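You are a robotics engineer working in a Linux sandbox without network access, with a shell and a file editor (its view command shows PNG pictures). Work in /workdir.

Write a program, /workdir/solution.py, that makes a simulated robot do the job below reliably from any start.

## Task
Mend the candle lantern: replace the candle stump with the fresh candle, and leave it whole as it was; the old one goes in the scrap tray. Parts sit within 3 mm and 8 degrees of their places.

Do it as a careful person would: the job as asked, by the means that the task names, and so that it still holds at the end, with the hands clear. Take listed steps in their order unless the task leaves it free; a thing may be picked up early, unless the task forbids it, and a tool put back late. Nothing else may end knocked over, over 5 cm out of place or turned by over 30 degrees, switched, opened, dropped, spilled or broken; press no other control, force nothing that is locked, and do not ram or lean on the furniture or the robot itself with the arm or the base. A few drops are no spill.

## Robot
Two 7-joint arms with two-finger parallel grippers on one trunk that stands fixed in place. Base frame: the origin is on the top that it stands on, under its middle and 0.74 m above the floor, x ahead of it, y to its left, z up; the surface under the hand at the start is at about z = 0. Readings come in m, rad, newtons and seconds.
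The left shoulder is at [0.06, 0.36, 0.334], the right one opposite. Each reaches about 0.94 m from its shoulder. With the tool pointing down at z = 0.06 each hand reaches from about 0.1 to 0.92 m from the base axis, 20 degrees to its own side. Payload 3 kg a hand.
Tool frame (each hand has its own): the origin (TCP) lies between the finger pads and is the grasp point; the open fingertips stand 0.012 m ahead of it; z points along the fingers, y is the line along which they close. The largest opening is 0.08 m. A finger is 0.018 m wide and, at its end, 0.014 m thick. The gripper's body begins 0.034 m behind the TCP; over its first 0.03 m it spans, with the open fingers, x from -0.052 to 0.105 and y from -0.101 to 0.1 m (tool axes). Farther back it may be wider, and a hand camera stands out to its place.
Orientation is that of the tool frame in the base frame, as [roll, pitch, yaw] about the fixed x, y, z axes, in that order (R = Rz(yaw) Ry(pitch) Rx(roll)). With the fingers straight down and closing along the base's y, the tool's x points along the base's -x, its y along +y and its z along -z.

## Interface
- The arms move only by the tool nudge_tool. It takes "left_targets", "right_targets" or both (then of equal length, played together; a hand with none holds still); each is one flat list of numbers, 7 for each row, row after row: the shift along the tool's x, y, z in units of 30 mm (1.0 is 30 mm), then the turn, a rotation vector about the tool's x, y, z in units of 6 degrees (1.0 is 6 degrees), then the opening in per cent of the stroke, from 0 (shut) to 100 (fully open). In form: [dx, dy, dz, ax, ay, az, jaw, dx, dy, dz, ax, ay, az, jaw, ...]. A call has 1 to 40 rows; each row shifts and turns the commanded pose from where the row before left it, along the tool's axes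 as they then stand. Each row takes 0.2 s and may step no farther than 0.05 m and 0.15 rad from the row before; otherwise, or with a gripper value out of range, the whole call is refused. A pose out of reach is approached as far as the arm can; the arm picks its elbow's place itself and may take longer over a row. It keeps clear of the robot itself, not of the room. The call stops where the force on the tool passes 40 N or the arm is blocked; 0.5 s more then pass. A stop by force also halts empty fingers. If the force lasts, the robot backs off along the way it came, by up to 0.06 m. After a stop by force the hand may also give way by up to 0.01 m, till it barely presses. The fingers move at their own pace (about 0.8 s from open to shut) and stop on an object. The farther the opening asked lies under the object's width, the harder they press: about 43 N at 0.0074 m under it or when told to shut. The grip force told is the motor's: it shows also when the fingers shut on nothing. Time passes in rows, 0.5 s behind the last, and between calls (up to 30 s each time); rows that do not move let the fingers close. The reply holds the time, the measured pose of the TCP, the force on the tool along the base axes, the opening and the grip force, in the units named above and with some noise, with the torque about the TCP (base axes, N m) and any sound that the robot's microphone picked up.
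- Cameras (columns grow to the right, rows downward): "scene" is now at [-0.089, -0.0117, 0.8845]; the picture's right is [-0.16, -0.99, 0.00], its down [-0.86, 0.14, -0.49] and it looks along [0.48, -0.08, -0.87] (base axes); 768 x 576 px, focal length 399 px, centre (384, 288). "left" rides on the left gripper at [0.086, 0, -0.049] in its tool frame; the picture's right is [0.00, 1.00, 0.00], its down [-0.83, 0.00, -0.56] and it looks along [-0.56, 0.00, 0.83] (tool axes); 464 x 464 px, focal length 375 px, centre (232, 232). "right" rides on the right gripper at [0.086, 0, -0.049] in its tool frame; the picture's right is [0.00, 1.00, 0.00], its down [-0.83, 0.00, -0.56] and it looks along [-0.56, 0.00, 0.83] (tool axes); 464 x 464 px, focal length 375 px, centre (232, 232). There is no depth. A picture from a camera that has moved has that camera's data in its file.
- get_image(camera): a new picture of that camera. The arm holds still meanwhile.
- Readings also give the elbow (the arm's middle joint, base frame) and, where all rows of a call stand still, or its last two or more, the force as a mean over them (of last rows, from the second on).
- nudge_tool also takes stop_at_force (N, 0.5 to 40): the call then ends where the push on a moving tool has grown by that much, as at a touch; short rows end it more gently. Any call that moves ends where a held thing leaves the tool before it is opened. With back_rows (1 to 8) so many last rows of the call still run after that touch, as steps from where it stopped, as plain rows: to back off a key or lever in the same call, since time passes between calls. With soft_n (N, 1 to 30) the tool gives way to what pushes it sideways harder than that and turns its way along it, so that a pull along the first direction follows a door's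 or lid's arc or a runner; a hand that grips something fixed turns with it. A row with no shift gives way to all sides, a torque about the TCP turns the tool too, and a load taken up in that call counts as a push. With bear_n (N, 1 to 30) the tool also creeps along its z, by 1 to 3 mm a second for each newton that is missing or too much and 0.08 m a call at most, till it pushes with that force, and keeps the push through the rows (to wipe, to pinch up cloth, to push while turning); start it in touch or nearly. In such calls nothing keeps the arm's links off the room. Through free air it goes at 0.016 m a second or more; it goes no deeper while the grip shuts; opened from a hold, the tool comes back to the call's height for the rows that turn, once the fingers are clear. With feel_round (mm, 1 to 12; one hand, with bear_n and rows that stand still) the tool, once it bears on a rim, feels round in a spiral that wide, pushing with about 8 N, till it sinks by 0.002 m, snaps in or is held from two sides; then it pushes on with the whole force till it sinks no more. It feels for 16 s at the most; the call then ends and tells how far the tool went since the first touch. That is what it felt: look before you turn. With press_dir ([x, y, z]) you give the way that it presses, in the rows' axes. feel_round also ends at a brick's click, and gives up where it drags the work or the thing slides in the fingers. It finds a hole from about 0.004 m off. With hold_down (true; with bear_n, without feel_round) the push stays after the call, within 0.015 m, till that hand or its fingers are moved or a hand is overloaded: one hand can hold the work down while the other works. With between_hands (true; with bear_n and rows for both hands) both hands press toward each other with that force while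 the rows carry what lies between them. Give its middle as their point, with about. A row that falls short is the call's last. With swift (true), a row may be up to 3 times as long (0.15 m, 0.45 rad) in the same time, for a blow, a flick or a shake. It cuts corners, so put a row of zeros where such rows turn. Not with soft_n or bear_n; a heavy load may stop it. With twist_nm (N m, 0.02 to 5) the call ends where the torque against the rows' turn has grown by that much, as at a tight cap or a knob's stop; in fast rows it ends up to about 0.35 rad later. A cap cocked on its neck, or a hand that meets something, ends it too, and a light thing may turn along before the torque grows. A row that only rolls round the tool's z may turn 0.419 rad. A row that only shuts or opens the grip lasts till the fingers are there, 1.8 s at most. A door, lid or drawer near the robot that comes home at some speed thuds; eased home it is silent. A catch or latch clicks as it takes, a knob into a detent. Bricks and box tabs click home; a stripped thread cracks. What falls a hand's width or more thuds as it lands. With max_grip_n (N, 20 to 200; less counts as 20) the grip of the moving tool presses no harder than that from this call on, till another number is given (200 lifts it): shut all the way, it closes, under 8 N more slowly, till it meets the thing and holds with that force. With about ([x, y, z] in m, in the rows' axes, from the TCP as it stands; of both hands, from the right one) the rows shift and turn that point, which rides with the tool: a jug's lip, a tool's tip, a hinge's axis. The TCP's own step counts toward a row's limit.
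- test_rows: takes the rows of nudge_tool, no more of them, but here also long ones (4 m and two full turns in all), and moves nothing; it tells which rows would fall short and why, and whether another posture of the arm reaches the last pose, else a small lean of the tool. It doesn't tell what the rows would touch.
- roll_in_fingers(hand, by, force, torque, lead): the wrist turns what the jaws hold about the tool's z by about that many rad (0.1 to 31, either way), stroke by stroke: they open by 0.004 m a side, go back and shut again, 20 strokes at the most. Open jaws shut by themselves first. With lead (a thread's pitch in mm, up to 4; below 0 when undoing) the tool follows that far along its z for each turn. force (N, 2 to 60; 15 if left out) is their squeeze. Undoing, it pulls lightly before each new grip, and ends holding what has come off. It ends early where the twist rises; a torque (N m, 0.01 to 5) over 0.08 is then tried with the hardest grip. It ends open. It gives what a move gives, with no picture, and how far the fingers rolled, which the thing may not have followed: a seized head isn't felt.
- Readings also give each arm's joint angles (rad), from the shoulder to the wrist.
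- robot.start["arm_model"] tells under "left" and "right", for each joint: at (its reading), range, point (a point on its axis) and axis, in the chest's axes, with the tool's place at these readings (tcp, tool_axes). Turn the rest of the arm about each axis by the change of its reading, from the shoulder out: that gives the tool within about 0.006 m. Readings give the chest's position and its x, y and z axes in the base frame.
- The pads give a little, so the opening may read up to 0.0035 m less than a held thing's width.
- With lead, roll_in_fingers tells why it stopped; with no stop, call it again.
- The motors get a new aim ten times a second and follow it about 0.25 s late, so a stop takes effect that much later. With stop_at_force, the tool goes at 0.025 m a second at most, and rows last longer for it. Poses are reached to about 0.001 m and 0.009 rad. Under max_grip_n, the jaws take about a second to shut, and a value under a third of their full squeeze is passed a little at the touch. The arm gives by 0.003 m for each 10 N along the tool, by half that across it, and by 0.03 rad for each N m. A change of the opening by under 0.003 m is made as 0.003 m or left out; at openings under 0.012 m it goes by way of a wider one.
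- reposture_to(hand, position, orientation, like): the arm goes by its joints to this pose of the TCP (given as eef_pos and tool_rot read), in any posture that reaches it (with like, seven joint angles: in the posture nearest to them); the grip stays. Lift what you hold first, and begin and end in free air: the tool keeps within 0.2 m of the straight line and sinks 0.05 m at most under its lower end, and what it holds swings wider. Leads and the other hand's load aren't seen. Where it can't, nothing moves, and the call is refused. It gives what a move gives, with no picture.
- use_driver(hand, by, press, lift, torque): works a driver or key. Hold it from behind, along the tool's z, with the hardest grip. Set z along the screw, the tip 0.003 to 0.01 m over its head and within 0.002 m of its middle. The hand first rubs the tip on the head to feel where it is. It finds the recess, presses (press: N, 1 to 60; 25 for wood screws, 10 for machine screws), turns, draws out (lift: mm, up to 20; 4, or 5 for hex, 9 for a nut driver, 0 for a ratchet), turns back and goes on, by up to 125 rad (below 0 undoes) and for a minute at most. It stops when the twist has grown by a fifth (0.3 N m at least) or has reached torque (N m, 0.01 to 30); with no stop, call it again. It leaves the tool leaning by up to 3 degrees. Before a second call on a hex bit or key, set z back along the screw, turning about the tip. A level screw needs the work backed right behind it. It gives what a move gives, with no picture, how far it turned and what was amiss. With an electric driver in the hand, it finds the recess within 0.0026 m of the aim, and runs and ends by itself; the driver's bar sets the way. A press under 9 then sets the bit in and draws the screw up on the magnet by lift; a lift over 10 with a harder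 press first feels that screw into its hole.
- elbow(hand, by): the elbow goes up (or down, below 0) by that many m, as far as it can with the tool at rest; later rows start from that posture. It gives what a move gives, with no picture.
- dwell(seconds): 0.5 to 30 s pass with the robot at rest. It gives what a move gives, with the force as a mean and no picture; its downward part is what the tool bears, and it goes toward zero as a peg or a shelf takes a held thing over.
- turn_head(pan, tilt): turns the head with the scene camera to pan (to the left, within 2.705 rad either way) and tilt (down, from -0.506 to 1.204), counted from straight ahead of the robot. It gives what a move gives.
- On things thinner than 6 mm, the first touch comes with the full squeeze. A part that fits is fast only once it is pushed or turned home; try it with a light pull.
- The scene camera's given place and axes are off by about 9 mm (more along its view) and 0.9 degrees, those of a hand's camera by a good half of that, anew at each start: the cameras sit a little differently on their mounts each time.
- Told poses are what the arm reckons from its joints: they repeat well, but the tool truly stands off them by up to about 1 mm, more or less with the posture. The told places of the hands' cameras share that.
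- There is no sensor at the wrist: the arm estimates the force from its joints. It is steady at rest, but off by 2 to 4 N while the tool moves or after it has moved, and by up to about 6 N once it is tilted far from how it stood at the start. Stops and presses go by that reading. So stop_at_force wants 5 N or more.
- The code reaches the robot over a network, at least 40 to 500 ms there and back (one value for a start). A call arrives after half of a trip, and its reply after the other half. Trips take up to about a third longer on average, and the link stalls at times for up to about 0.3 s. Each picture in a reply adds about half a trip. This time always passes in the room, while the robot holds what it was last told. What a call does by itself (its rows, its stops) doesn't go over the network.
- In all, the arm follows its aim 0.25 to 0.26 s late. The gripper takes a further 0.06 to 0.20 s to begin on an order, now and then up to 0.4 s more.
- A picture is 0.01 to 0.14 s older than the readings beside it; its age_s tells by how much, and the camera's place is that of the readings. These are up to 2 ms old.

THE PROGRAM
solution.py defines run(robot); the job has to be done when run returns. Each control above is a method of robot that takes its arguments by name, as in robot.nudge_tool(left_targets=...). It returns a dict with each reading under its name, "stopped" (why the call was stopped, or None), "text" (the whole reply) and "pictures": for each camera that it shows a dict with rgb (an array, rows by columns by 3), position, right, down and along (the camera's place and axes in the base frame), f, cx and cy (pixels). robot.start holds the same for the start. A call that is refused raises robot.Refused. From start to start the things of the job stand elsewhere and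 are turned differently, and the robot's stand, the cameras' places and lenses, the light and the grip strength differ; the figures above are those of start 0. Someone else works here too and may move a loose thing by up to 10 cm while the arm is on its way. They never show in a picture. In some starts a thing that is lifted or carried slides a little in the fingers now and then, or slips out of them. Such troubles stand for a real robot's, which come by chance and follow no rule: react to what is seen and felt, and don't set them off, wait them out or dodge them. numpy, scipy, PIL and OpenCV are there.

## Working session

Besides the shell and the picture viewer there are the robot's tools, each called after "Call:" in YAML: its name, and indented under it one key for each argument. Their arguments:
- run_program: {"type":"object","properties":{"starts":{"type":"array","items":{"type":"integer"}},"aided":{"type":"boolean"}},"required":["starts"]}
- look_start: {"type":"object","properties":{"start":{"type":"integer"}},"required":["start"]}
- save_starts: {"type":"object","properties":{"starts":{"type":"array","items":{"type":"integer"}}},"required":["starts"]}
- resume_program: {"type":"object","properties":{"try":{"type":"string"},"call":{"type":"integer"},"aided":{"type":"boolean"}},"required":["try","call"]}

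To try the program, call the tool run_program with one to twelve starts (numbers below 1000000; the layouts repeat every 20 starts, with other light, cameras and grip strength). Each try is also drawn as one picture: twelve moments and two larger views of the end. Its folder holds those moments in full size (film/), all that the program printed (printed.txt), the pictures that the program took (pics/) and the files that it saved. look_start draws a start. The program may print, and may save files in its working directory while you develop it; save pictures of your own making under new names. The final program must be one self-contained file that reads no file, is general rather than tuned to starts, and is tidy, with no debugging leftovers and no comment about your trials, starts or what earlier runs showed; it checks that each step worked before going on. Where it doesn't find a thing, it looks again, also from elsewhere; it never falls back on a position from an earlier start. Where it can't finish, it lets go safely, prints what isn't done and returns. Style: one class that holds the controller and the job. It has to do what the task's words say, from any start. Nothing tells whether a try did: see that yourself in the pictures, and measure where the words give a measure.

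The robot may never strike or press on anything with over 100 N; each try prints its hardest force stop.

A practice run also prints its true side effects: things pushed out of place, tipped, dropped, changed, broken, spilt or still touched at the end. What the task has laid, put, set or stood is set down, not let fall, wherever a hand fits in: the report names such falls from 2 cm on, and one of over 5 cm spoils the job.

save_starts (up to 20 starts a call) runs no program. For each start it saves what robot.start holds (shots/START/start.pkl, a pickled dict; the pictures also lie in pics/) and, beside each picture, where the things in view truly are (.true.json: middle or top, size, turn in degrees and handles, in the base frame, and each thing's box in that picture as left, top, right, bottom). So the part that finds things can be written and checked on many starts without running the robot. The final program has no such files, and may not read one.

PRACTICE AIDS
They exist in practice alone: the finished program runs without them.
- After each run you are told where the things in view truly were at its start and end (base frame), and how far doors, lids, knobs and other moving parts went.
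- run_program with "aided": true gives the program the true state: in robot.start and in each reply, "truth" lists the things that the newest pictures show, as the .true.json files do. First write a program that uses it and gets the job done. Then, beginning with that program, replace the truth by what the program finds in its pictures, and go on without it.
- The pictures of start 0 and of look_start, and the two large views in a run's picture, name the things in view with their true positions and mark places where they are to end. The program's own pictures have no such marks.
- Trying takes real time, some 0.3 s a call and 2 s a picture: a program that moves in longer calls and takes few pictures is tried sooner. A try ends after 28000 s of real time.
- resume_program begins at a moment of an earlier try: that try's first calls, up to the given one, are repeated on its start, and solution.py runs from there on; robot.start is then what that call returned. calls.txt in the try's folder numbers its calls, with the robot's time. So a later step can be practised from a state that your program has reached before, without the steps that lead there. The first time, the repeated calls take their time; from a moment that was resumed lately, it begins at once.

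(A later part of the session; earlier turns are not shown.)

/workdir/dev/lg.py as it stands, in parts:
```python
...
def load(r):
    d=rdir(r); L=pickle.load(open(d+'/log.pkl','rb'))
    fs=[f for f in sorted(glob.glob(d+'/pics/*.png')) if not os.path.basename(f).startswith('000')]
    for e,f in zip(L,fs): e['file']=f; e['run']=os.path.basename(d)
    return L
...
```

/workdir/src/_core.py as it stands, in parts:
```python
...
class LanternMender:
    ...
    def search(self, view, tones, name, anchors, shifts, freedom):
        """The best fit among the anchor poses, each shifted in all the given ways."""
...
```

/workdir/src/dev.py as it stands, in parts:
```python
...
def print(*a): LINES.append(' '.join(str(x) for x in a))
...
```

```bash
cd /workdir && cat src/a_head.py src/b_vision.py
```

```text
"""Mend the candle lantern: cap and chimney off, stump to the scrap tray, fresh candle in, all back on.

Things are found by fitting the outlines of their shapes to the pictures. Poses are 4 x 4 matrices in
the base frame. A thing's origin is the middle of its underside. A hand's pose has its origin at the
TCP, with z up and x the way its camera looks.
"""
import cv2
import numpy as np
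from scipy.ndimage import maximum_filter1d, uniform_filter1d
from scipy.optimize import least_squares, linprog
from scipy.spatial import KDTree
from scipy.spatial.transform import Rotation

# Each shape is a list of convex pieces: material, corner radius, and rings of (half width, height)
# or (half length, half width, offset in y, height), all in mm. A piece of no material only takes up room.
ROUND = 1000
PAN = ("brass", 2.7, [(28.9, 0), (29.4, 16.3)])
SHAPES = {
    "foot": [("brass foot", ROUND, [(62.1, 0), (62.1, 11), (57, 16)]),
             ("brass foot", ROUND, [(53.4, 16), (53.4, 24.6)])],
    "chimney": [("glass", ROUND, [(48.5, 0), (48.5, 10), (51.5, 35), (52.2, 55), (50.2, 82), (26.5, 140)]),
                ("glass neck", ROUND, [(26.5, 140), (27.2, 175)])],
    "cap": [("brass", ROUND, [(22, 0), (22, 21)]), ("brass", ROUND, [(29, 8), (29, 11.5)]),
            ("brass", ROUND, [(29, 21), (29, 23), (18, 31), (5, 35)]),
            ("brass", ROUND, [(5, 35), (8, 39), (8, 48), (5, 51.6)])],
    "candle": [PAN, ("wax", 1, [(26.2, 16.3)]), ("wax", 0.5, [(24.8, 17), (24.8, 62.4)])],
    "stump": [("", 3, [(22, 17), (22, 58)]), PAN, ("soot", 1, [(26.2, 16.3)]),
              ("soot", 3, [(24.8, 17), (24, 33), (21, 48)])],
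    "tray": [("steel", 9, [(99.5, 64.5, 0, 0), (100, 65, 0, 25)])],
    "leaflet": [("paper", 1, [(210, 96, 0, 0), (210, 2, 57, 265)])],
    "finger": [("", 1, [(11, 17, 0, -13), (11, 17, 0, 25)])],
    "mast": [("", ROUND, [(35, 0), (20, 60), (20, 500)]), ("", 1, [(15, 30, -40, 0), (15, 30, -40, 60)])],
    "arm base": [("", ROUND, [(80, 0), (80, 500)])],
}
# Rows: yellowness, greenness and brightness, from the logarithms of red, green and blue.
TONES = np.array([[0.5, 0.5, -1], [-1, 1, 0], [1 / 3, 1 / 3, 1 / 3]], np.float32)
CEILING = 0.45
# Weights on these tones that make a material stand out from the table by about 1.
CONTRAST = {"brass": (2.5, 0, 0, 0), "wax": (0, 5, 0, 0), "soot": (-1, 1.5, -0.8, 0), "steel": (-2, 0, -0.4, 0),
            "paper": (-10, 0, 0, 0), "glass": (-2, 2, -10, 0), "glass neck": (-10, 10, -3, 0), "brass foot": (0, 0, 0, 3.5)}

GRIP_HEIGHT = {"cap": 0.0485, "chimney": 0.157, "stump": 0.032, "candle": 0.038}
GRIP_WIDTH = {"cap": 0.015, "chimney": 0.053, "stump": 0.048, "candle": 0.050}
SEAT_HEIGHT = {"cap": 0.183, "chimney": 0.016, "stump": 0.016, "candle": 0.016}
SEAT_DEPTH = {"cap": 0.008, "chimney": 0.0086, "candle": 0.005}
PLAY = {"cap": 0.002, "chimney": 0.002, "candle": 0.0013}
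PROBES = np.array([(0, 0), (1, 0), (-1, 0), (0, 1), (0, -1), (1, 1), (-1, -1), (1, -1), (-1, 1), (2, 0), (-2, 0)])
SQUARE = ("stump", "candle")
TRAY_FLOOR = 0.004
# Heights against the distance from the foot's axis, and against the distance outside the tray's edge.
FOOT_PROFILE = ((0.049, 0.05, 0.0534, 0.0535, 0.057, 0.062, 0.0621), (0.019, 0.0246, 0.0246, 0.016, 0.016, 0.011, 0))
TRAY_PROFILE = ((-0.005, -0.004, 0, 0.0001), (TRAY_FLOOR, 0.025, 0.025, 0))

REACH = (0.30, 0.78)  # from the shoulder's axis, with the fingers down
TWIST = (-2.7, 1.2)  # of the last joint
CRUISE = 0.32
HIGHEST = 0.49  # for moves across the table
# The hand as boxes that go on upward: x from, x to, half width, underside.
HAND_BOXES = ((-0.011, 0.011, 0.056, -0.013), (-0.04, 0.04, 0.101, 0.034), (-0.105, 0.052, 0.05, 0.034))
SHOULDER = {"left": np.array([0.06, 0.36]), "right": np.array([0.06, -0.36])}
SIDE = {"left": 1, "right": -1}
OTHER = {"left": "right", "right": "left"}
DOWN = np.diag([-1.0, 1.0, -1.0, 1.0])  # between a hand's pose and its tool frame


def motion(vectors):
    """Poses from rows of a shift and a rotation vector."""
    vectors = np.asarray(vectors, float)
    poses = np.zeros(vectors.shape[:-1] + (4, 4))
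    poses[..., :3, :3] = Rotation.from_rotvec(vectors[..., 3:]).as_matrix()
    poses[..., :3, 3] = vectors[..., :3]
    poses[..., 3, 3] = 1
    return poses


def between(first, second):
    """Shift and rotation vector from one pose to another, in the axes of the first."""
    step = np.linalg.inv(first) @ second
    return np.r_[step[:3, 3], Rotation.from_matrix(step[:3, :3]).as_rotvec()]


def upright(x, y, z, yaw=0.0):
    return motion([x, y, z, 0, 0, yaw])


def yaw_of(pose):
    return np.arctan2(pose[1, 0], pose[0, 0])


def apply(pose, points):
    return points @ pose[:3, :3].T + pose[:3, 3]


def wrap(angle, period=2 * np.pi):
    return (angle + period / 2) % period - period / 2


def grid(*axes):
    return np.stack(np.meshgrid(*axes, indexing="ij"), -1).reshape(-1, len(axes))


class LanternMender:
    def __init__(self, robot):
        self.robot = robot
        self.reading = robot.start
        self.pieces = {name: [(material, self.rings(corner, rings)) for material, corner, rings in shape]
                       for name, shape in SHAPES.items()}
        self.pieces["lantern"] = self.pieces["foot"] + [(material, rings + (0, 0, SEAT_HEIGHT["cap"]))
                                                        for material, rings in self.pieces["cap"]]
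        self.clouds = {name: self.cloud(name) for name in SHAPES}
        self.mount = {camera: np.eye(4) for camera in ("scene", "left", "right")}
        self.calibrated = set()
        self.hand = "left"
        self.aim = {hand: self.pose(hand) for hand in SIDE}
        self.jaw = 100.0
        self.at = {}  # poses of the things
        self.on = {"cap": "foot", "chimney": "foot", "stump": "foot", "candle": "table"}
        self.held = None
        self.grasp = np.eye(4)  # pose of the held thing in the hand
        self.sunk = 0.0  # how far it has slid down since it was gripped
        self.sure_grip = False  # whether it was taken squarely, from the table
        self.handled = set()
        self.blocked = []  # poses that a hand has failed to reach
        self.spin = None  # the foot's yaw when it was first seen
        self.bare = None

    # ---------------------------------------------------------------- shapes

    @staticmethod
    def rings(corner, sizes):
        """Points round each ring of a piece: rectangles with rounded corners, or circles."""
        angles = np.arange(96) * np.pi / 48
        square = np.c_[np.cos(angles), np.sin(angles)]
        square /= np.abs(square).max(1, keepdims=True)
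        rings = []
        for size in sizes:
            *half, offset, z = size if len(size) == 4 else (size[0], size[0], 0, size[1])
            radius = min(corner, *half)
            core = np.clip(square * half, radius - np.array(half), np.array(half) - radius)
            out = square * half - core
            ring = core + radius * out / np.linalg.norm(out, axis=1, keepdims=True)
            rings.append(np.c_[ring + [0, offset], np.full(len(ring), z)])
        return np.array(rings) / 1000

    def cloud(self, name):
        """Points all over a thing, about 15 mm apart."""
        points = np.vstack([np.linspace(low, high, int((high - low)[0, 2] / 0.015) + 2).reshape(-1, 3)
                            for _, rings in self.pieces[name] for low, high in zip(rings, rings[1:])])
        points = points[np.argsort(-points[:, 2])]
        return points[np.unique(np.round(points[:, :2] / 0.012), axis=0, return_index=True)[1]]

    def stack(self, name):
        """A thing, what it sits on, and all else that sits there."""
        base = self.on[name] if self.on.get(name) in ("foot", "tray") else name
        return [base] + [part for part, under in self.on.items() if under == base]

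    def believe(self, name, pose):
        """Take a new pose for a thing; what sits on it goes along."""
        for part, under in self.on.items():
            if under == name and part in self.at:
                self.at[part] = pose @ np.linalg.inv(self.at[name]) @ self.at[part]
        self.at[name] = pose

    def rest(self, name, x, y, yaw):
        """What a loose part comes to lie on at a place, and its pose there: level, or leaning on a rim."""
        foot, tray = self.at["foot"], self.at["tray"]
        if np.linalg.norm(foot[:2, 3] - (x, y)) < (0.025 if name == "cap" else 0.005):
            return "foot", upright(x, y, SEAT_HEIGHT[name], yaw)
        edge = min((rings[0] for _, rings in self.pieces[name]), key=lambda ring: ring[0, 2])
        edge = apply(upright(0, 0, 0, yaw), edge)[:, :2]
        base = np.vstack([scale * edge for scale in np.linspace(0.9 if name == "chimney" else 0.1, 0.94, 10)])
        from_foot = np.linalg.norm(base + (x, y) - foot[:2, 3], axis=1)
        from_tray = (np.abs((base + (x, y) - tray[:2, 3]) @ tray[:2, :2]) - (0.1, 0.065)).max(1)
        ground = np.maximum(np.interp(from_foot, *FOOT_PROFILE), np.interp(from_tray, *TRAY_PROFILE))
        if ground.max() <= TRAY_FLOOR:
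            return "tray" if from_tray.max() < 0 else "table", upright(x, y, ground.max(), yaw)
        z, along_x, along_y = linprog([1, 0, 0], -np.c_[np.ones(len(base)), base], -ground,
                                      bounds=[(0, 1), (-0.55, 0.55), (-0.55, 0.55)]).x
        return "rim", motion([x, y, z, np.arctan(along_y), -np.arctan(along_x), 0]) @ upright(0, 0, 0, yaw)

    def settle(self, name):
        """Take a part that is out of the fingers to rest on what is under it; a lean that was seen is kept."""
        self.on[name], pose = self.rest(name, *self.at[name][:2, 3], yaw_of(self.at[name]))
        if self.on[name] != "rim" or self.at[name][2, 2] > 0.99:
            self.at[name] = pose

    # ---------------------------------------------------------------- pictures

    def look(self, camera=None):
        camera = camera or self.hand
        return self.develop(camera, self.call("get_image", camera=camera)["pictures"][camera])

    def develop(self, camera, picture):
        pose = np.eye(4)
        pose[:3] = np.stack([picture[key] for key in ("right", "down", "along", "position")], 1)
        light = np.log(cv2.GaussianBlur(picture["rgb"].astype(np.float32), (0, 0), 0.7) + 8)
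        fingers = [self.pose() @ upright(0, side * (self.gap() / 2 + 0.016), 0)
                   for side in (-1, 1) if camera != "scene"]
        tones = light @ TONES.T
        tones = np.dstack([tones, np.minimum(tones[..., 0], np.median(tones[..., 0]) + CEILING)])
        return {"camera": camera, "pose": pose, "f": picture["f"], "tones": tones,
                "centre": np.array([picture["cx"], picture["cy"]]) - 0.5, "fingers": fingers}

    def project(self, view, points, mount=None):
        eye = view["pose"] @ (self.mount[view["camera"]] if mount is None else mount)
        seen = (points - eye[:3, 3]) @ eye[:3, :3]
        return view["centre"] + view["f"] * seen[..., :2] / np.maximum(seen[..., 2:], 0.02)

    @staticmethod
    def sample(image, pixels):
        pixels = pixels.astype(np.float32)
        return cv2.remap(image, pixels[..., 0], pixels[..., 1], cv2.INTER_LINEAR, borderValue=(np.nan,) * 4)

    def unhidden(self, view, name):
        """The picture's tones, blanked where the fingers or other opaque things are, unless behind this thing."""
        eye = view["pose"][:3, 3]
        ignored = ["chimney"] + self.stack(name) * (name != "chimney")
        ignored += ["foot", "tray"] * (name in SQUARE and name in self.handled)
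        things = [(other, pose) for other, pose in self.at.items() if other in (name, self.held) or other not in ignored]
        things.sort(key=lambda thing: (thing[0] == self.held, -np.linalg.norm(thing[1][:3, 3] - eye)))
        hidden = np.zeros(view["tones"].shape[:2], np.uint8)
        for other, pose in things + [("finger", pose) for pose in view["fingers"]]:
            for _, rings in self.pieces[other] * (other != "chimney" or name != "chimney"):
                hull = cv2.convexHull(self.project(view, apply(pose, rings.reshape(-1, 3))).astype(np.int32))
                cv2.fillConvexPoly(hidden, hull, int(other != name))
                cv2.polylines(hidden, [hull], True, int(other != name), 25 if other == name else 5)
        tones = view["tones"].copy()
        tones[hidden > 0] = np.nan
        return tones

    def outline(self, view, name, pose, spacing):
        """Points of a thing's outlines in its own frame, their outward normals and their contrasts."""
        hulls = []
        for material, rings in self.pieces[name]:
            vertices = rings.reshape(-1, 3)
            pixels = self.project(view, apply(pose, vertices))
            order = cv2.convexHull(pixels.astype(np.float32), returnPoints=False)[:, 0]
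            order = np.r_[order, order[0]]
            sides = np.diff(pixels[order], axis=0)
            lengths = np.hypot(*sides.T) + 1e-9
            normals = sides[:, ::-1] * [1, -1] / lengths[:, None]
            hulls.append((material, vertices[order], np.r_[0, np.cumsum(lengths)], normals,
                          (pixels[order[1:]] * normals).sum(1)))
        found = []
        for index, (material, corners, run, normals, _) in enumerate(hulls):
            if not material:
                continue
            marks = np.linspace(0, run[-1], min(int(run[-1] / spacing) + 4, 500), endpoint=False)
            points = np.stack([np.interp(marks, run, axis) for axis in corners.T], 1)
            pixels = self.project(view, apply(pose, points))
            keep = np.ones(len(marks), bool)
            for other, (other_material, _, _, other_normals, limits) in enumerate(hulls):
                if other > index or (other < index and other_material[:5] == material[:5]):
                    keep &= (pixels @ other_normals.T - limits).max(1) > 0
            found.append(np.c_[points, normals[np.searchsorted(run, marks, "right") - 1],
                               np.tile(CONTRAST[material], (len(marks), 1))][keep])
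        return np.split(np.vstack(found), [3, 5], axis=1)

    def edges(self, view, tones, name, pose, reach):
        """Pair outline points with edges up to `reach` off; also give the share of the outline that lies on edges.
        The unit is a pixel, or more from close up. An edge counts for less if another lies just outside it."""
        points, normals, contrast = self.outline(view, name, pose, 3)
        placed = apply(pose, points)
        pixels = self.project(view, placed)
        unit = np.clip(0.18 / np.linalg.norm(placed - view["pose"][:3, 3], axis=1, keepdims=True), 1, 3)
        offsets = np.arange(-reach - 2, reach + 6.1, 0.5)
        across = self.sample(tones, pixels[:, None] + offsets[:, None] * (unit * normals)[:, None])
        cue = (across * contrast[:, None]).sum(2)
        slope, offsets = cue[:, :-4] - cue[:, 4:], offsets[2:-10]
        in_sight = np.isfinite(slope[:, np.abs(offsets).argmin()])
        slope = uniform_filter1d(np.nan_to_num(slope).clip(-2, 2), 3, axis=0).clip(0)
        strength = np.minimum(slope, 0.4 + 0.2 * slope)
        merit = strength[:, :-8] - 0.6 * np.maximum(strength[:, 6:-2], strength[:, 8:])
        peak = (merit * np.exp(-0.5 * (offsets / (1.5 * reach)) ** 2)).argmax(1)
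        near = slope[:, :-8] ** 2 * (np.abs(offsets - offsets[peak, None]) <= 1.5) + 1e-12
        offset = near @ offsets / near.sum(1)
        good = in_sight & (merit[np.arange(len(peak)), peak] > 0.15)
        found = pixels + offset[:, None] * unit * normals
        share = np.sum(good & (np.abs(offset) < 1.5)) / (in_sight.sum() + 10)
        return (view, points[good], (normals / unit)[good], found[good]), share

    def misfit(self, match, pose, mount=None):
        """How far the outline points lie from their edges, with large distances played down."""
        view, points, normals, found = match
        miss = ((self.project(view, apply(pose, points), mount) - found) * normals).sum(1)
        return miss / (1 + 2 * miss ** 2) ** 0.3

    def fit(self, view, tones, name, pose, freedom):
        """Draw a pose to the edges along the given motions; also give the share of the outline that fits."""
        x = np.zeros(len(freedom))
        for reach in (8, 5, 3, 3):
            match, _ = self.edges(view, tones, name, pose @ motion(x @ freedom), reach)
            x = least_squares(lambda x: np.r_[self.misfit(match, pose @ motion(x @ freedom)), x], x, max_nfev=12).x
        pose = pose @ motion(x @ freedom)
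        return pose, self.edges(view, tones, name, pose, 3)[1]

    def search(self, view, tones, name, anchors, shifts, freedom):
        """The best fit among the anchor poses, each shifted in all the given ways."""
        leads = []
        for anchor in anchors:
            points, normals, contrast = self.outline(view, name, anchor, 5)
            pick = slice(None, None, len(points) // 100 + 1)
            pixels = self.project(view, apply(anchor, points[pick]) + shifts[:, None])
            width = np.clip(np.median(np.linalg.norm(pixels[1] - pixels[0], axis=1)), 2, 8) * normals[pick]
            step = self.sample(tones, pixels - width) - self.sample(tones, pixels + width)
            step = (step * contrast[pick]).sum(2).clip(-0.3, 0.7)
            score = np.nansum(step, 1) / (np.isfinite(step).sum(1) + 0.3 * step.shape[1])
            leads.append((score.max(), upright(*shifts[score.argmax()]) @ anchor))
        leads.sort(key=lambda lead: -lead[0])
        return max((self.fit(view, tones, name, pose, freedom) for _, pose in leads[:4]), key=lambda fit: fit[1])

    @staticmethod
    def standing(name):
        """The motions that are open to a thing that stands upright."""
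        return np.diag([0.01, 0.01, 0, 0, 0, 0.2])[[0, 1] if name in ("foot", "chimney", "cap") else [0, 1, 5]]

    def scan(self, view, name, around, radius):
        """Search a square round a pose for a thing that stands at that height. The foot is sought with its cap on."""
        turns = {"stump": np.arange(-45, 45, 11.25), "candle": np.arange(-45, 45, 11.25),
                 "tray": np.arange(-90, 90, 12), "leaflet": np.arange(-42, 43, 7)}.get(name, [0])
        tile = np.arange(-8, 9) * np.clip(np.linalg.norm((view["pose"] - around)[:3, 3]) * 0.008, 0.002, 0.005)
        count = int(np.ceil(radius / np.ptp(tile) - 0.5))
        tiles = np.arange(-count, count + 1) * np.ptp(tile)
        anchors = [upright(x, y, 0) @ around @ upright(0, 0, 0, yaw)
                   for x, y, yaw in grid(tiles, tiles, np.radians(turns))]
        shape = "lantern" if name == self.on["cap"] == "foot" else name
        return self.search(view, self.unhidden(view, name), shape, anchors, grid(tile, tile, [0]), self.standing(name))

    def scan_rests(self, view, name, around):
        """Search near a pose for a part that may have come down on a rim."""
        near, tile = np.arange(-4, 5) * 0.008, np.arange(-2, 3) * 0.002
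        turns = np.radians(np.arange(-45, 45, 11.25)) if name in SQUARE else [0]
        anchors = [self.rest(name, *place)[1] for place in grid(near, near, turns) + [*around[:2, 3], yaw_of(around)]]
        return self.search(view, self.unhidden(view, name), name, anchors, grid(tile, tile, [0]), self.standing(name))

    def seat_yaw(self, view):
        """The turn that squares the foot with its ribs, or with the pan between them, and how clear that is."""
        filled = any(self.on[name] == "foot" for name in SQUARE)
        axis = np.arange(-110, 111) * 0.0004
        points = grid(axis, axis, [0.03 if filled else 0.02]).reshape(len(axis), len(axis), 3)
        patch = self.sample(self.unhidden(view, "foot"), self.project(view, apply(self.at["foot"], points)))
        patch = np.where(np.hypot(points[..., 0], points[..., 1]) < 0.042, patch[..., 2], np.nan)
        score = np.full(90, 1e-9)
        for degrees in range(180):
            turned = cv2.warpAffine(patch, cv2.getRotationMatrix2D((110, 110), -degrees, 1), patch.shape,
                                    borderValue=np.nan)
            score[degrees % 90] += np.sum(np.nansum((turned[2:] - turned[:-2]).clip(-0.3, 0.3), 1) ** 2)
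        off_peak = wrap(np.arange(90) - score.argmax(), 90)
        weight = (score - 0.5 * (score.max() + np.median(score))).clip(1e-12) * (np.abs(off_peak) < 6)
        turn = np.radians(wrap(score.argmax() + off_peak @ weight / weight.sum(), 90))
        return turn, score.max() / np.median(score)

    def spot(self, view, name, radius=0.13):
        """Measure a thing where it is believed to be, else search round there. Tells whether it was seen."""
        pose, share = self.fit(view, self.unhidden(view, name), name, self.at[name], self.standing(name))
        if share < 0.6:
            elsewhere, rival = self.scan(view, name, self.at[name], radius)
            if name in self.handled:
                elsewhere, rival = self.scan_rests(view, name, elsewhere if rival > share else pose)
            if rival > share + 0.08:
                pose, share = elsewhere, rival
        if share < (0.28 if name == "stump" else 0.38):
            return False
        self.believe(name, pose)
        if name == "foot" and self.on["chimney"] == "table" and self.handled.isdisjoint(self.stack(name)):
            turn, clearness = self.seat_yaw(view)
            if clearness > 2:
                self.believe(name, pose @ upright(0, 0, 0, turn))
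                self.spin = self.spin if self.spin is not None else yaw_of(self.at[name])
        return True

    def spot_held(self, view):
        """Measure whether the held thing has slid down, and how far a square one lies to one side."""
        name, believed = self.held, self.at[self.held]
        freedom = np.array([[*0.003 * self.grasp[1, :3], 0, 0, 0], [0, 0, 0.002, 0, 0, 0]])
        tones, shifts = self.unhidden(view, name), grid([0], [0], np.linspace(-0.003, 0.003, 5))
        pose, share = self.fit(view, tones, name, believed, freedom)
        anchors = [upright(0, 0, self.sunk - sunk) @ believed for sunk in np.arange(0, 0.032, 0.006)]
        elsewhere, rival = self.search(view, tones, name, anchors, shifts, freedom)
        if rival > share + 0.15:
            pose, share = elsewhere, rival
        if share > 0.4:
            _, aside, rise = (np.linalg.solve(self.pose(), pose) - self.grasp)[:3, 3]
            sunk = self.sunk - rise
            sunk *= sunk > (0.009 if name == "chimney" else 0.004)
            self.grasp = upright(0, aside * (name in SQUARE), self.sunk - sunk) @ self.grasp
            self.sunk, self.at[name] = sunk, self.pose() @ self.grasp
```

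```bash
cd /workdir && cat src/c_motion.py src/dev.py src/e_run.py; cat mk.sh
```

```text
    # ---------------------------------------------------------------- the arms

    def call(self, control, **arguments):
        try:
            reply = getattr(self.robot, control)(**arguments)
        except self.robot.Refused as refusal:
            raise RuntimeError(f"{control} was refused: {refusal}") from refusal
        if "left_eef_pos" in reply:
            self.reading = reply
        if self.held:
            self.at[self.held] = self.pose() @ self.grasp
        return reply

    def pose(self, hand=None):
        hand = hand or self.hand
        turn = Rotation.from_euler("xyz", self.reading[hand + "_tool_rot"]).as_rotvec()
        return motion([*self.reading[hand + "_eef_pos"], *turn]) @ DOWN

    def gap(self):
        return self.reading[self.hand + "_finger_gap"]

    def set_jaw(self, opening):
        self.jaw = 100 * min(opening / 0.08, 1.0)
        self.call("nudge_tool", **{self.hand + "_targets": [0.0] * 6 + [self.jaw]})

    def follow(self, goals, step=0.03, **guard):
        """Go through the poses in straight lines, raising a load gently. Tells whether the move was stopped."""
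        path, rows = [self.aim[self.hand]], []
        for goal in goals:
            start, whole = path[-1], between(path[-1], goal)
            hoist = (goal - start)[2, 3] * bool(self.held)
            count = int(max(np.linalg.norm(whole[:3]) / step, np.linalg.norm(whole[3:]) / 0.12, hoist / 0.009)) + 1
            path.extend(start @ motion(np.outer(np.arange(1, count + 1) / count, whole)))
        for behind, ahead in zip(path, path[1:]):
            row = between(behind @ DOWN, ahead @ DOWN)
            rows.append([*row[:3] / 0.03, *row[3:] / np.radians(6), self.jaw])
        for first in range(0, len(rows), 40):
            targets = {self.hand + "_targets": np.ravel(rows[first:first + 40]).tolist()}
            stopped = self.call("nudge_tool", **targets, **guard)["stopped"]
            end = path[min(first + 40, len(rows))]
            miss = between(end, self.pose())
            if stopped or np.linalg.norm(miss[:3]) > 0.02:
                break
        lost_track = stopped or np.linalg.norm(miss[:3]) > 0.004
        self.aim[self.hand] = self.pose() if lost_track else end @ motion(miss / 2)
        if self.held and stopped:
            self.call("dwell", seconds=0.5)
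        if self.held and self.gap() < GRIP_WIDTH[self.held] - 0.008:
            name, self.held = self.held, None
            self.settle(name)
            raise RuntimeError(f"the {name} slipped out of the fingers")
        return bool(stopped)

    def move(self, *goals, within=0.004, **options):
        """Go through the poses and settle on the last one, or raise."""
        for _ in range(4):
            if self.follow(goals, **options):
                raise RuntimeError(f"the {self.hand} hand was stopped on its way")
            goals = goals[-1:]
            miss = np.linalg.norm(between(goals[0], self.pose()) * [1, 1, 1, 0.1, 0.1, 0.1])
            if miss < within or miss > 0.03:
                break
        if miss > max(within, 0.005):
            self.blocked.append((self.hand, goals[0]))
            raise RuntimeError(f"the {self.hand} hand fell {miss:.3f} m short")

    def lift_to(self, z, **options):
        goal = self.aim[self.hand].copy()
        goal[2, 3] = z
        self.move(goal, **options)

    @staticmethod
    def polar(hand, x, y, yaw):
        """Distance and bearing from the shoulder, and the last joint's angle for that yaw."""
        dx, dy = x - SHOULDER[hand][0], y - SHOULDER[hand][1]
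        bearing = np.arctan2(dy, dx)
        return np.hypot(dx, dy), bearing, wrap(SIDE[hand] * (yaw - bearing) - np.mean(TWIST)) + np.mean(TWIST)

    def slack(self, hand, xy):
        """How far these places lie inside the hand's reach, and away from the other arm and the mast."""
        own, other, mast = (np.linalg.norm(xy - side * SHOULDER[hand], axis=-1) for side in ((1, 1), (1, -1), 0))
        return np.min([own - REACH[0], REACH[1] - own, other - 0.18, mast - 0.12], 0)

    def reachers(self, xy):
        slack = {hand: self.slack(hand, xy) for hand in SIDE}
        return [hand for hand in SIDE if slack[hand] >= min(0, max(slack.values()))]

    def obstacles(self):
        robot = [("mast", upright(0, 0, 0, np.pi / 2))] + [("arm base", upright(*xy, 0)) for xy in SHOULDER.values()]
        return [(name, apply(pose, self.clouds[name])) for name, pose in [*self.at.items(), *robot]]

    def overhang(self, hand, stances, leave_out=()):
        """For rows of x, y, yaw: how far each obstacle point lies beside each part of the hand and its load,
        and at which height of the TCP it is level with that part's underside."""
        clouds = [cloud for name, cloud in self.obstacles() if name not in (self.held, *leave_out)]
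        points = np.vstack([np.empty((0, 3)), *clouds])
        x, y, yaw = np.asarray(stances).T[..., None]
        dx, dy = points[:, 0] - x, points[:, 1] - y
        ahead, aside = dx * np.cos(yaw) + dy * np.sin(yaw), np.abs(dy * np.cos(yaw) - dx * np.sin(yaw))
        parts = [(np.hypot(np.maximum(back - ahead, ahead - front).clip(0), (aside - half).clip(0)), underside)
                 for back, front, half, underside in HAND_BOXES]
        bearing = self.polar(hand, x, y, yaw)[1]
        parts.append((np.hypot(dx + 0.088 * np.cos(bearing), dy + 0.088 * np.sin(bearing)) - 0.07, 0.14))
        if self.held:
            load = apply(self.grasp, self.clouds[self.held])
            parts.append((np.hypot(dx, dy) - np.hypot(*load[:, :2].T).max(), self.grasp[2, 3]))
        return (np.hstack([beside.clip(0) for beside, _ in parts]),
                np.hstack([points[:, 2] - underside for _, underside in parts]))

    def headroom(self, stances):
        """For rows of x, y, yaw: the lowest height of the TCP at which the hand and its load clear everything."""
        beside, level = self.overhang(self.hand, stances, ("mast", "arm base"))
        floor = -self.grasp[2, 3] if self.held else 0.013
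        return np.where(beside < 0.025, level, floor).max(1, initial=floor) + (0.025 if self.held else 0.035)

    def clear_height(self):
        pose = self.pose()
        return self.headroom([(*pose[:2, 3], yaw_of(pose))])[0]

    def ease(self, hand, xy, z, yaws, leave_out=()):
        """Rate yaws of the hand at a place, by the room that it has there and by the wrist's twist."""
        beside, level = self.overhang(hand, [(*xy, yaw) for yaw in yaws], leave_out)
        room = np.hypot(beside, (z - level).clip(0)).min(1)
        twist = self.polar(hand, *xy, yaws)[2]
        ease = np.minimum(room, 0.03 + 0.2 * room.clip(0, 0.08)) - 0.002 * np.abs(twist - np.mean(TWIST))
        for blocked_hand, pose in self.blocked:
            if blocked_hand == hand and np.linalg.norm(pose[:2, 3] - xy) < 0.04:
                ease[np.abs(wrap(yaws - yaw_of(pose))) < 0.6] *= 0.3
        return np.where((twist > TWIST[0]) & (twist < TWIST[1]), ease, -1)

    def travel(self, goal, within=0.004):
        """Go round the shoulder to a pose, or to as low over it as is safe. A load is carried low."""
        self.make_way(OTHER[self.hand], goal[:2, 3])
        if self.pose()[2, 3] > HIGHEST + 0.05:
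            self.lift_to(HIGHEST, within=0.05)
        here = self.aim[self.hand]
        ends = [self.polar(self.hand, *pose[:2, 3], yaw_of(pose)) for pose in (here, goal)]
        chord = (goal - here)[:2, 3]
        share = np.linspace(0, 1, int(max(np.hypot(*chord) / 0.025, abs(ends[1][2] - ends[0][2]) / 0.11)) + 2)
        distance, bearing, twist = (np.array(ends[0]) + np.outer(share, np.subtract(ends[1], ends[0]))).T
        arc = SHOULDER[self.hand] + distance[:, None] * np.c_[np.cos(bearing), np.sin(bearing)]
        routes = []
        for bulge in (0, 0.15, -0.15, 0.3, -0.3, 0.5, -0.5) if self.held else (0,):
            route = np.c_[arc + bulge * np.outer(np.sin(np.pi * share), chord[::-1] * [1, -1]),
                          bearing + SIDE[self.hand] * twist]
            if not bulge or self.slack(self.hand, route[:, :2]).min() >= min(0, self.slack(self.hand, arc).min()):
                heights = self.headroom(route)
                routes.append((heights.mean() + 0.05 * abs(bulge), heights, route))
        _, heights, route = min(routes, key=lambda option: option[0])
        heights = maximum_filter1d(heights, 3)
        if self.held:
            heights[-1] = max(heights[-1], goal[2, 3])
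            heights = np.minimum(np.maximum.accumulate(heights), np.maximum.accumulate(heights[::-1])[::-1])
        else:
            heights = np.maximum(heights.max(), np.linspace(here[2, 3], goal[2, 3], len(share)))
        if heights[0] > here[2, 3] + 0.01:
            self.lift_to(heights[0], within=within)
        self.move(*(upright(x, y, z, yaw) for (x, y, yaw), z in zip(route, heights)), within=within)
        lowest = max(goal[2, 3], self.clear_height())
        if lowest < heights[-1] - 0.002:
            self.lift_to(lowest, within=within)

    def rise_clear(self):
        """Go straight up till the hand, and what it holds, is clear."""
        z = min(self.clear_height(), CRUISE)
        if z > self.pose()[2, 3]:
            self.lift_to(z, step=0.015, within=0.01)

    def reposture(self, hand, facing, bend):
        """Keep an empty hand where it is, but turn its shoulder to face that way. A refusal does no harm."""
        pose = self.pose(hand)
        _, bearing, twist = self.polar(hand, *pose[:2, 3], yaw_of(pose))
        like = [-SIDE[hand] * facing, 0, SIDE[hand] * (facing - bearing), bend, 0, 3.2 - bend, twist]
        try:
            self.call("reposture_to", hand=hand, position=pose[:3, 3].tolist(), like=np.array(like).tolist(),
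                      orientation=Rotation.from_matrix((pose @ DOWN)[:3, :3]).as_euler("xyz").tolist())
        except RuntimeError:
            return
        self.aim[hand] = self.pose(hand)

    def unwind(self):
        """Bring a drifted elbow back into the arm's plane, if the hand is empty and high up."""
        joints, pose = self.reading[self.hand + "_joint angles"], self.pose()
        if abs(joints[2]) > 0.7 and not self.held and pose[2, 3] > CRUISE - 0.01:
            self.reposture(self.hand, self.polar(self.hand, *pose[:2, 3], 0)[1], joints[3])

    def make_way(self, idle, xy):
        """Turn the idle arm's shoulder so that its narrow side faces a place nearby."""
        distance, bearing, _ = self.polar(idle, *xy, 0)
        joints = self.reading[idle + "_joint angles"]
        if distance < 0.32 and abs(wrap(bearing + SIDE[idle] * joints[0], np.pi)) > 0.35:
            self.reposture(idle, bearing, joints[3])

    def stow(self, hand):
        """Raise an empty hand up and out to its side."""
        rest = upright(0.23, SIDE[hand] * 0.73, 0.74, SIDE[hand] * 1.1)
        if np.linalg.norm((self.pose(hand) - rest)[:3, 3]) > 0.05:
            working, self.hand = self.hand, hand
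            self.travel(upright(*rest[:2, 3], HIGHEST, yaw_of(rest)), within=0.05)
            self.move(rest, within=0.05)
            self.hand = working

    def use(self, hand):
        """Make this the working hand, with the other one stowed."""
        self.stow(OTHER[hand])
        self.hand = hand
        self.unwind()

import pickle, time, traceback
np.set_printoptions(precision=1, suppress=True, linewidth=200)
NM = {'foot': 'lantern foot', 'candle': 'fresh candle', 'tray': 'scrap tray', 'leaflet': 'leaflet', 'cap': 'smoke cap', 'chimney': 'glass chimney', 'stump': 'candle stump'}
HH = {'foot': .0125, 'candle': .032, 'leaflet': .133, 'cap': .026, 'chimney': .0875, 'stump': .029, 'tray': .004}
TRUTH = False
LINES = []
def print(*a): LINES.append(' '.join(str(x) for x in a))
class Dev(LanternMender):
    def __init__(s, robot):
        s.log = []; s.last = {}; s.truth = {}; s.n = 0; s.t0 = time.time()
        super().__init__(robot)
    def call(s, control, **a):
        r = super().call(control, **a); s.n += 1
        if r.get('stopped') and 'as much as was asked' not in r['stopped']: print(f'   [{s.n}] t={s.reading["time"]} STOP', r['stopped'][:90], 'z', s.pose()[2, 3].round(4), 'gap', s.gap())
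        for k in r:
            if control != 'get_image' and ('leant' in k or 'reach' in k or 'heard' in k or 'sound' in k or 'micro' in k): print(f'   [{s.n}] NOTE', k, r[k])
        for t in r.get('truth') or []:
            for k, n in NM.items():
                if t['name'] == n and 'centre' in t:
                    c = np.array(t['centre']); held = k == s.held
                    if held: c = apply(np.linalg.inv(s.pose()), c); t = dict(t, tilt=round(abs(t['tilt'] - np.degrees(np.arccos(min(1, s.pose()[2, 2]))))))
                    now = (held, c, t['yaw'] - np.degrees(yaw_of(s.pose())) * held, t['tilt'])
                    old = s.last.get(k)
                    if old and old[0] == held and (np.linalg.norm(old[1] - c) > 0.0022 or abs(wrap(now[2] - old[2], 360)) > 2.5 or abs(old[3] - now[3]) > 2):
                        print(f'   [{s.n}] !!! TRUE', 'SLIDE' if held else 'MOVE', k, old[1] * 1000, '->', c * 1000, 'yaw', round(wrap(now[2] - old[2], 360)), 'tilt', old[3], now[3], 'hand', s.pose()[:3, 3] * 1000, 'gap', s.gap())
                    s.last[k] = now
        if control == 'get_image':
            s.truth = {k: t for t in r.get('truth') or [] for k, n in NM.items() if t['name'] == n}
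            cam = a['camera']; p = {k: v for k, v in r['pictures'][cam].items() if k != 'rgb'}
            import sys
            f = sys._getframe(); st = []
            while f: st.append(f.f_code.co_name); f = f.f_back
            s.log.append(dict(n=s.n, cam=cam, pic=p, truth=s.truth, at=dict(s.at), on=dict(s.on), held=s.held, grasp=s.grasp.copy(), mount=dict(s.mount), hand=s.hand,
                              reading={k: v for k, v in s.reading.items() if k not in ('pictures', 'truth', 'arm_model')}, where=[w for w in st[2:7] if w not in ('transfer', 'mend', 'run')][:2]))
        return r
    def err(s, name):
        t = s.truth.get(name)
        if not t: return ''
        c = apply(s.at[name], np.array([0, 0, HH[name]]))
        tilt = np.degrees(np.arccos(min(1, s.at[name][2, 2])))
        return f"err {(c - t.get('centre', t.get('top'))) * 1000} yaw {np.degrees(wrap(yaw_of(s.at[name]) - np.radians(t['yaw']), np.pi / 2)):.1f} tilt {tilt:.1f}/{t.get('tilt')}"
    def fit(s, *a):
        r = super().fit(*a); s.shares = getattr(s, 'shares', []) + [round(float(r[1]), 2)]; return r
    def spot(s, view, name, *a):
        s.shares = []; ok = super().spot(view, name, *a)
        print(f'   [{s.n}] {s.log[-1]["where"]} spot {name} {ok} {s.shares}', s.err(name), f'z={s.pose()[2,3]:.3f}'); return ok
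    def spot_held(s, view):
        s.shares = []; g = s.grasp; r = super().spot_held(view)
        print(f'   [{s.n}] held {s.held} {s.shares} d={(s.grasp - g)[:3, 3] * 1000}', s.err(s.held), 'gap', s.gap()); return r
    def adjust_mount(s, names, sg):
        ok = super().adjust_mount(names, sg)
        print('   mount', len(ok), len(sg), s.hand, between(np.eye(4), s.mount[s.hand]) * 1000, s.err(names)); return ok
    def survey(s):
        super().survey(); print('   survey', {n: (s.at[n][:2, 3] * 1000, s.err(n)) for n in ('foot', 'candle', 'tray', 'leaflet') if n in s.at}, len(s.bare))
    def transfer(s, name, goal):
        print(f'== {name} -> {goal} call {s.n} t={s.reading["time"]} real {time.time() - s.t0:.0f}'); return super().transfer(name, goal)
    def pick(s, name, turn):
        super().pick(name, turn); print(f'   [{s.n}] picked', 'SLID' * bool(abs(s.grasp[2, 3] + GRIP_HEIGHT[name]) > 0.003), name, s.hand, 'gap', s.gap(), s.grasp[:3, 3] * 1000, 'q', np.array(s.reading[s.hand + '_joint angles']))
    def follow(s, goals, step=0.03, **g):
        r = super().follow(goals, step, **g)
        if g.get('stop_at_force') == 10:
            T = s.truth; rel = ''
            print(f'   [{s.n}] probe {s.held}', between(goals[-1], s.pose())[:3] * 1000, 'FREE' if (s.pose() - goals[-1])[2, 3] < 0.0011 else 'CAUGHT')
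        return r
    def insert(s, spin):
        try: return super().insert(spin)
        except RuntimeError: print('   insert raised'); raise
    def touch_down(s, goal):
        r = super().touch_down(goal); print(f'   [{s.n}] touch', round(r * 1000, 1), s.held, s.err(s.held), 'at', goal[:3, 3] * 1000, 'xy off', (s.pose() - goal)[:2, 3] * 1000); return r
def run(robot):
    d = Dev(robot)
    try: d.mend()
    except BaseException: print(traceback.format_exc())
    finally:
        print('END calls', d.n, 'pics', len(d.log), 't', d.reading['time'], 'real', round(time.time() - d.t0))
        open('dev.txt', 'w').write('\n'.join(LINES) + '\n')
        pickle.dump(d.log, open('log.pkl', 'wb'))
def run(robot):
    LanternMender(robot).mend()
#!/bin/sh
cd /workdir
cat src/a_head.py src/b_vision.py src/c_motion.py src/d_job.py > src/_core.py
if [ "$1" = final ]; then cat src/_core.py src/e_run.py > solution.py; else cat src/_core.py src/dev.py > solution.py; fi
python3 -c "import ast;ast.parse(open('solution.py').read())"; wc -l solution.py
```

```bash
cd /workdir && awk '/== candle/{f=1} f' runs/022_start127/dev.txt | cut -c1-230 | head -24; echo; grep -n "\[10[0-9]\]\|\[11[0-9]\]" runs/022_start127/dev.txt | cut -c1-200 | head -3; sed -n 100,116p runs/022_start127/calls.txt | cut -c1-200; ls runs/022_start127
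```

```text
== candle -> foot call 98 t=195.2 real 112
   [100] ['look_round', 'find'] spot candle True [0.91] err [ 0.4 -0.6  0. ] yaw -0.1 tilt 0.0/0 z=0.319
   [103] ['pick', 'pick'] spot candle True [0.94] err [ 0.9 -0.3  0. ] yaw -0.1 tilt 0.0/0 z=0.112
   [106] ['pick', 'pick'] spot candle True [0.85] err [ 1.6 -0.2 -0. ] yaw 0.0 tilt 0.0/0 z=0.038
   [111] held candle [0.79, 0.79, 0.79, 0.79, 0.45] d=[0.  0.1 0. ] err [ 1.7 -1.1  0.1] yaw -0.1 tilt 0.1/0 gap 0.0498
   [111] picked  candle left gap 0.0498 [  0.    0.1 -37.7] q [-0.3  0.1  0.5  3.  -0.4  0.1  0.1]
   [112] !!! TRUE MOVE foot [322. -12.  13.] -> [321. -17.  13.] yaw 2 tilt 0 0 hand [322.7 -12.9  86.9] gap 0.0498
   [112] !!! TRUE SLIDE candle [-1.9  0.4 -5.8] -> [-26.3  -0.7 -20.8] yaw 0 tilt 0 50 hand [322.7 -12.9  86.9] gap 0.0498
   [113] held candle [0.3, 0.31, 0.18, 0.31, 0.06] d=[0. 0. 0.] err [ -5.1 -26.   15.2] yaw 0.0 tilt 0.2/50 gap 0.0498
   [113] ['insert', 'insert'] spot foot True [0.18, 0.52, 0.11, 0.17, 0.15] err [ 0.3 -1.2 -0.5] yaw 0.1 tilt 0.0/0 z=0.087
   insert raised
Bringing the candle to the foot: the left hand was stopped on its way.
   [119] held candle [0.28, 0.29, 0.18, 0.29, 0.2] d=[0. 0. 0.] err [ -3.7 -26.3  14.8] yaw -0.0 tilt 0.4/51 gap 0.0498
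   [119] ['insert', 'insert'] spot foot True [0.56, 0.56, 0.23, 0.15, 0.16] err [ 0.2 -1.2 -0.5] yaw 0.5 tilt 0.0/0 z=0.087
   insert raised
Bringing the candle to the foot: the left hand was stopped on its way.
   [125] held candle [0.27, 0.28, 0.21, 0.2, 0.21] d=[0. 0. 0.] err [  3.2 -25.7  14.3] yaw -0.5 tilt 0.1/51 gap 0.0498
   [129] touch 25.1 candle err [  3.3 -25.8  14.1] yaw -0.4 tilt 0.1/51 at [343.4 149.7  37.7] xy off [-0.3 -0.4]
   [135] ['look_round', 'find'] spot candle False [0.28, 0.27, 0.33, 0.28, 0.26, 0.33, 0.29, 0.28, 0.28] err [-0.7  6.2  4. ] yaw -0.4 tilt 0.0/95 z=0.321
   [137] ['look_round', 'find'] spot candle True [0.42, 0.42, 0.42, 0.42, 0.26, 0.42, 0.42, 0.41, 0.41] err [0.1 3.6 4. ] yaw 2.1 tilt 0.0/95 z=0.320
   [140] ['look_round', 'find'] spot foot True [0.93] err [ 0.8  0.  -0.5] yaw -0.2 tilt 0.0/0 z=0.321
   [142] ['look_round', 'find'] spot candle False [0.32, 0.32, 0.27, 0.32, 0.28, 0.31, 0.33, 0.25, 0.25] err [0.1 3.6 4. ] yaw 2.1 tilt 0.0/95 z=0.320
   [144] ['look_round', 'find'] spot candle False [0.38, 0.38, 0.38, 0.38, 0.26, 0.39, 0.38, 0.38, 0.28] err [0.1 3.6 4. ] yaw 2.1 tilt 0.0/95 z=0.321
   [146] ['look_round', 'find'] spot candle False [0.25, 0.26, 0.3, 0.27, 0.26, 0.29, 0.29, 0.29, 0.29] err [0.1 3.6 4. ] yaw 2.1 tilt 0.0/95 z=0.319

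48:   [100] ['look_round', 'find'] spot candle True [0.91] err [ 0.4 -0.6  0. ] yaw -0.1 tilt 0.0/0 z=0.319
49:   [103] ['pick', 'pick'] spot candle True [0.94] err [ 0.9 -0.3  0. ] yaw -0.1 tilt 0.0/0 z=0.112
50:   [106] ['pick', 'pick'] spot candle True [0.85] err [ 1.6 -0.2 -0. ] yaw 0.0 tilt 0.0/0 z=0.038
100 202.5 s get_image
101 207.0 s nudge_tool
102 208.0 s nudge_tool
103 208.3 s get_image
104 209.5 s nudge_tool
105 212.3 s nudge_tool
106 212.5 s get_image
107 213.7 s nudge_tool
108 215.6 s nudge_tool
109 216.9 s nudge_tool
110 217.9 s nudge_tool
111 218.2 s get_image
112 222.5 s nudge_tool
113 222.8 s get_image
114 224.3 s nudge_tool
115 225.6 s nudge_tool
116 226.9 s dwell
calls.txt
dev.txt
film
film.png
log.pkl
pics
printed.txt
solution.py
```

```bash
cd /workdir && python3 - <<'E'
import pickle, numpy as np
np.set_printoptions(precision=3, suppress=True, linewidth=200)
L=pickle.load(open('runs/022_start127/log.pkl','rb'))
for e in L:
    if 100<=e['n']<=119:
        r=e['reading']; print(e['n'], r['left_eef_pos'], r['left_tool_rot'], r['left_joint angles'], r['left_ft_force'])
e=[e for e in L if e['n']==111][0]
for k,v in e['at'].items(): print(k, v[:3,3])
E
cat runs/022_start127/printed.txt | head -20; ls runs/022_start127/film
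```

```text
100 [0.3779, 0.3045, 0.3194] [3.139, 0.006, 1.045] [0.169, -0.716, 0.002, 2.758, 0.007, 1.1, -1.93] [0.1, -1.1, -0.8]
103 [0.346, 0.2553, 0.1123] [3.138, -0.002, 2.67] [-0.08, -0.211, 0.538, 3.014, 0.325, 0.328, -0.333] [1.0, 1.2, 2.8]
106 [0.3465, 0.2542, 0.0385] [-3.142, 0.002, 2.669] [0.042, 0.201, 0.105, 2.918, -0.771, 0.031, 0.443] [-1.2, 0.5, -0.4]
111 [0.3465, 0.2548, 0.0628] [3.142, 0.002, 2.669] [-0.267, 0.072, 0.51, 2.985, -0.365, 0.099, 0.131] [-0.6, 1.5, -1.6]
113 [0.3227, -0.0129, 0.0869] [-3.14, 0.002, 1.379] [0.04, 0.367, 0.82, 2.506, -0.628, 0.457, -0.36] [-0.5, 0.7, -1.9]
119 [0.3211, -0.0182, 0.0875] [-3.138, -0.003, 1.396] [0.061, 0.372, 0.813, 2.492, -0.623, 0.471, -0.335] [0.4, -0.4, -2.6]
leaflet [0.56  0.023 0.   ]
foot [ 0.323 -0.013  0.   ]
cap [0.464 0.35  0.   ]
chimney [ 0.102 -0.129  0.   ]
stump [ 0.313 -0.31   0.004]
tray [ 0.312 -0.311  0.   ]
candle [0.347 0.255 0.025]
00_0s.png
01_41s.png
02_83s.png
03_128s.png
04_187s.png
05_265s.png
06_320s.png
07_439s.png
08_578s.png
09_682s.png
10_760s.png
11_848s.png
```

View /workdir/runs/022_start127/film.png

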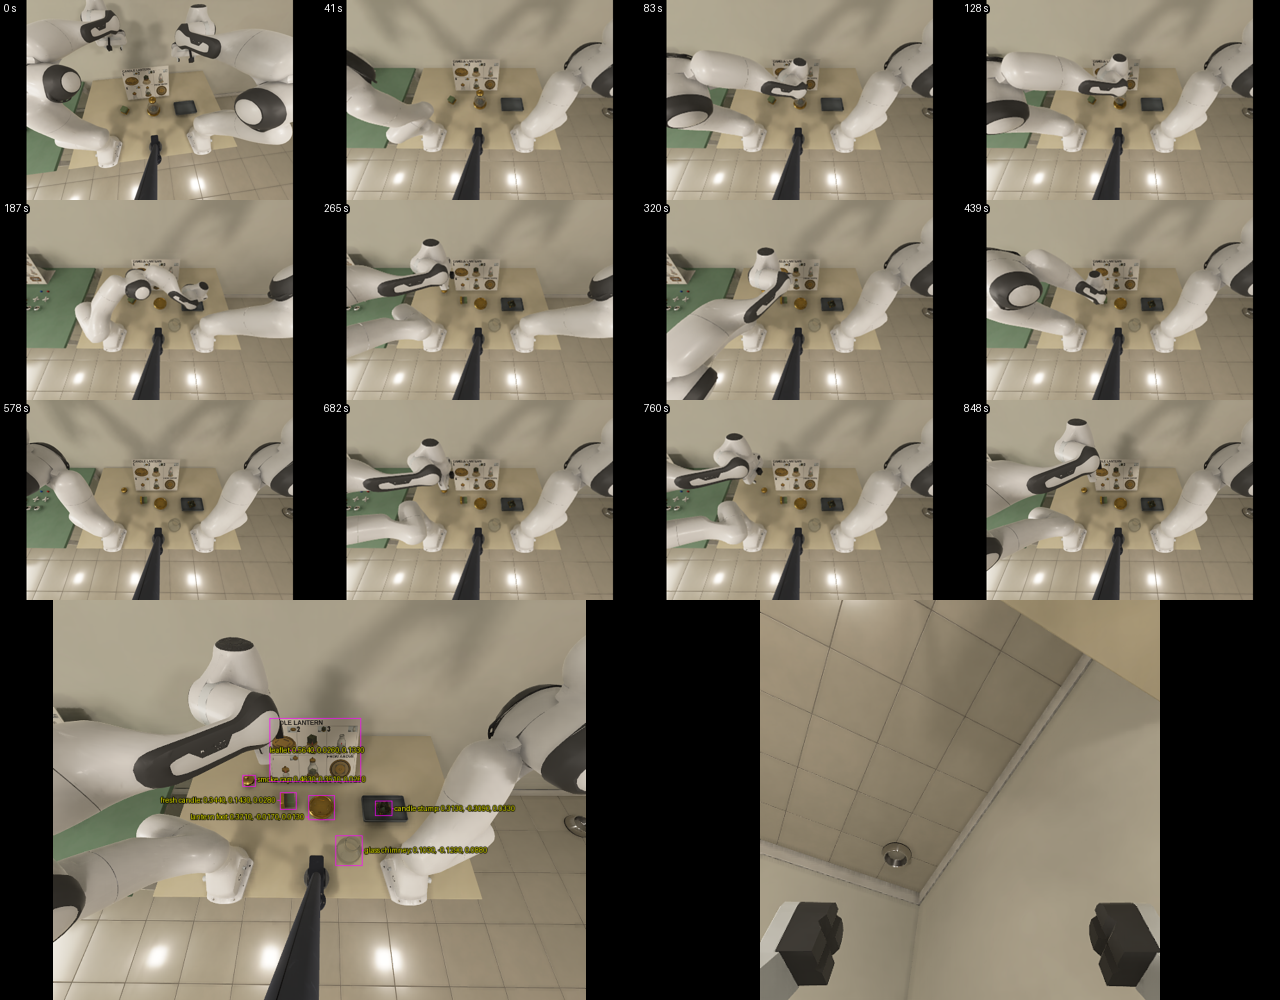

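```bash
cd /workdir && python3 - <<'E'
import re,glob,numpy as np,collections
S=collections.defaultdict(list); seen=set()
for f in sorted(glob.glob('runs/0*/dev.txt')):
    run=f.split('/')[1]
    if run[:3] in('020','021'): continue
    for l in open(f):
        m=re.search(r'\[(\d+)\] !!! TRUE SLIDE (\w+) \[(.*?)\] -> \[(.*?)\] yaw (\S+) tilt (\S+) (\S+) hand \[(.*?)\]',l)
        if m:
            a=np.array(m[3].split(),float); b=np.array(m[4].split(),float); h=np.array(m[8].split(),float)
            d=np.linalg.norm(b)-np.linalg.norm(a)
            key=(run[3:],m[2],round(d))
            if d>3 and key not in seen:
                seen.add(key); S[m[2]].append((round(d),run.replace('_start',':'),int(m[1]),int(h[2])))
for k,v in S.items(): print(k, sorted(v))
print(len([f for f in glob.glob('runs/0*/dev.txt') if f[5:8] not in ('020','021')]))
E
grep -h "PICKED\|SLID " runs/0*/dev.txt | grep picked | cut -c1-90 | head -20
```

```text
stump [(4, '022:128', 89, 81), (32, '013:25', 96, 81), (33, '019:112', 95, 77), (41, '013:16', 101, 82), (46, '014:102', 87, 77), (47, '019:108', 90, 75), (52, '013:19', 117, 81), (97, '013:15', 101, 131), (111, '013:19', 135, 145), (197, '011:5', 97, 231)]
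chimney [(4, '013:5', 67, 206), (25, '022:133', 286, 260), (30, '011:5', 251, 187), (60, '022:134', 59, 232)]
cap [(4, '019:108', 226, 263), (5, '019:106', 205, 182), (5, '019:113', 39, 72), (54, '019:108', 204, 80), (121, '014:100', 201, 169), (149, '022:126', 39, 196)]
candle [(6, '022:133', 225, 81), (25, '022:129', 304, 87), (27, '022:127', 112, 86)]
52
   [115] picked SLID stump left gap 0.0574 [  0.4   0.  -23. ] q [ 0.8  0.7  0.4  1.8 -0.5
   [119] picked SLID stump left gap 0.0574 [ -6.1   0.  -22.9] q [ 1.1  1.   0.3  1.2 -0.3
   [151] picked SLID stump left gap 0.0573 [ -0.6   0.  -22.9] q [ 1.3  0.6 -0.   1.9  0. 
   [65] picked SLID chimney left gap 0.0536 [  -0.3    0.  -177.9] q [ 0.9 -0.4  0.   2.7 
   [206] picked SLID cap left gap 0.0149 [ -0.4   0.  -54.5] q [ 0.6  0.8  0.5  1.4 -0.4  
   [166] picked SLID candle right gap 0.0499 [ -0.3   0.7 -57.2] q [ 0.6  0.5  0.3  2.2 -0
   [234] picked SLID candle left gap 0.05 [  0.5  -0.5 -57.1] q [ 0.7  0.2  0.2  2.6 -0.1 
   [134] picked SLID candle right gap 0.0498 [ -0.2   0.3 -57.4] q [ 0.8  0.6  0.5  2.1 -0
```

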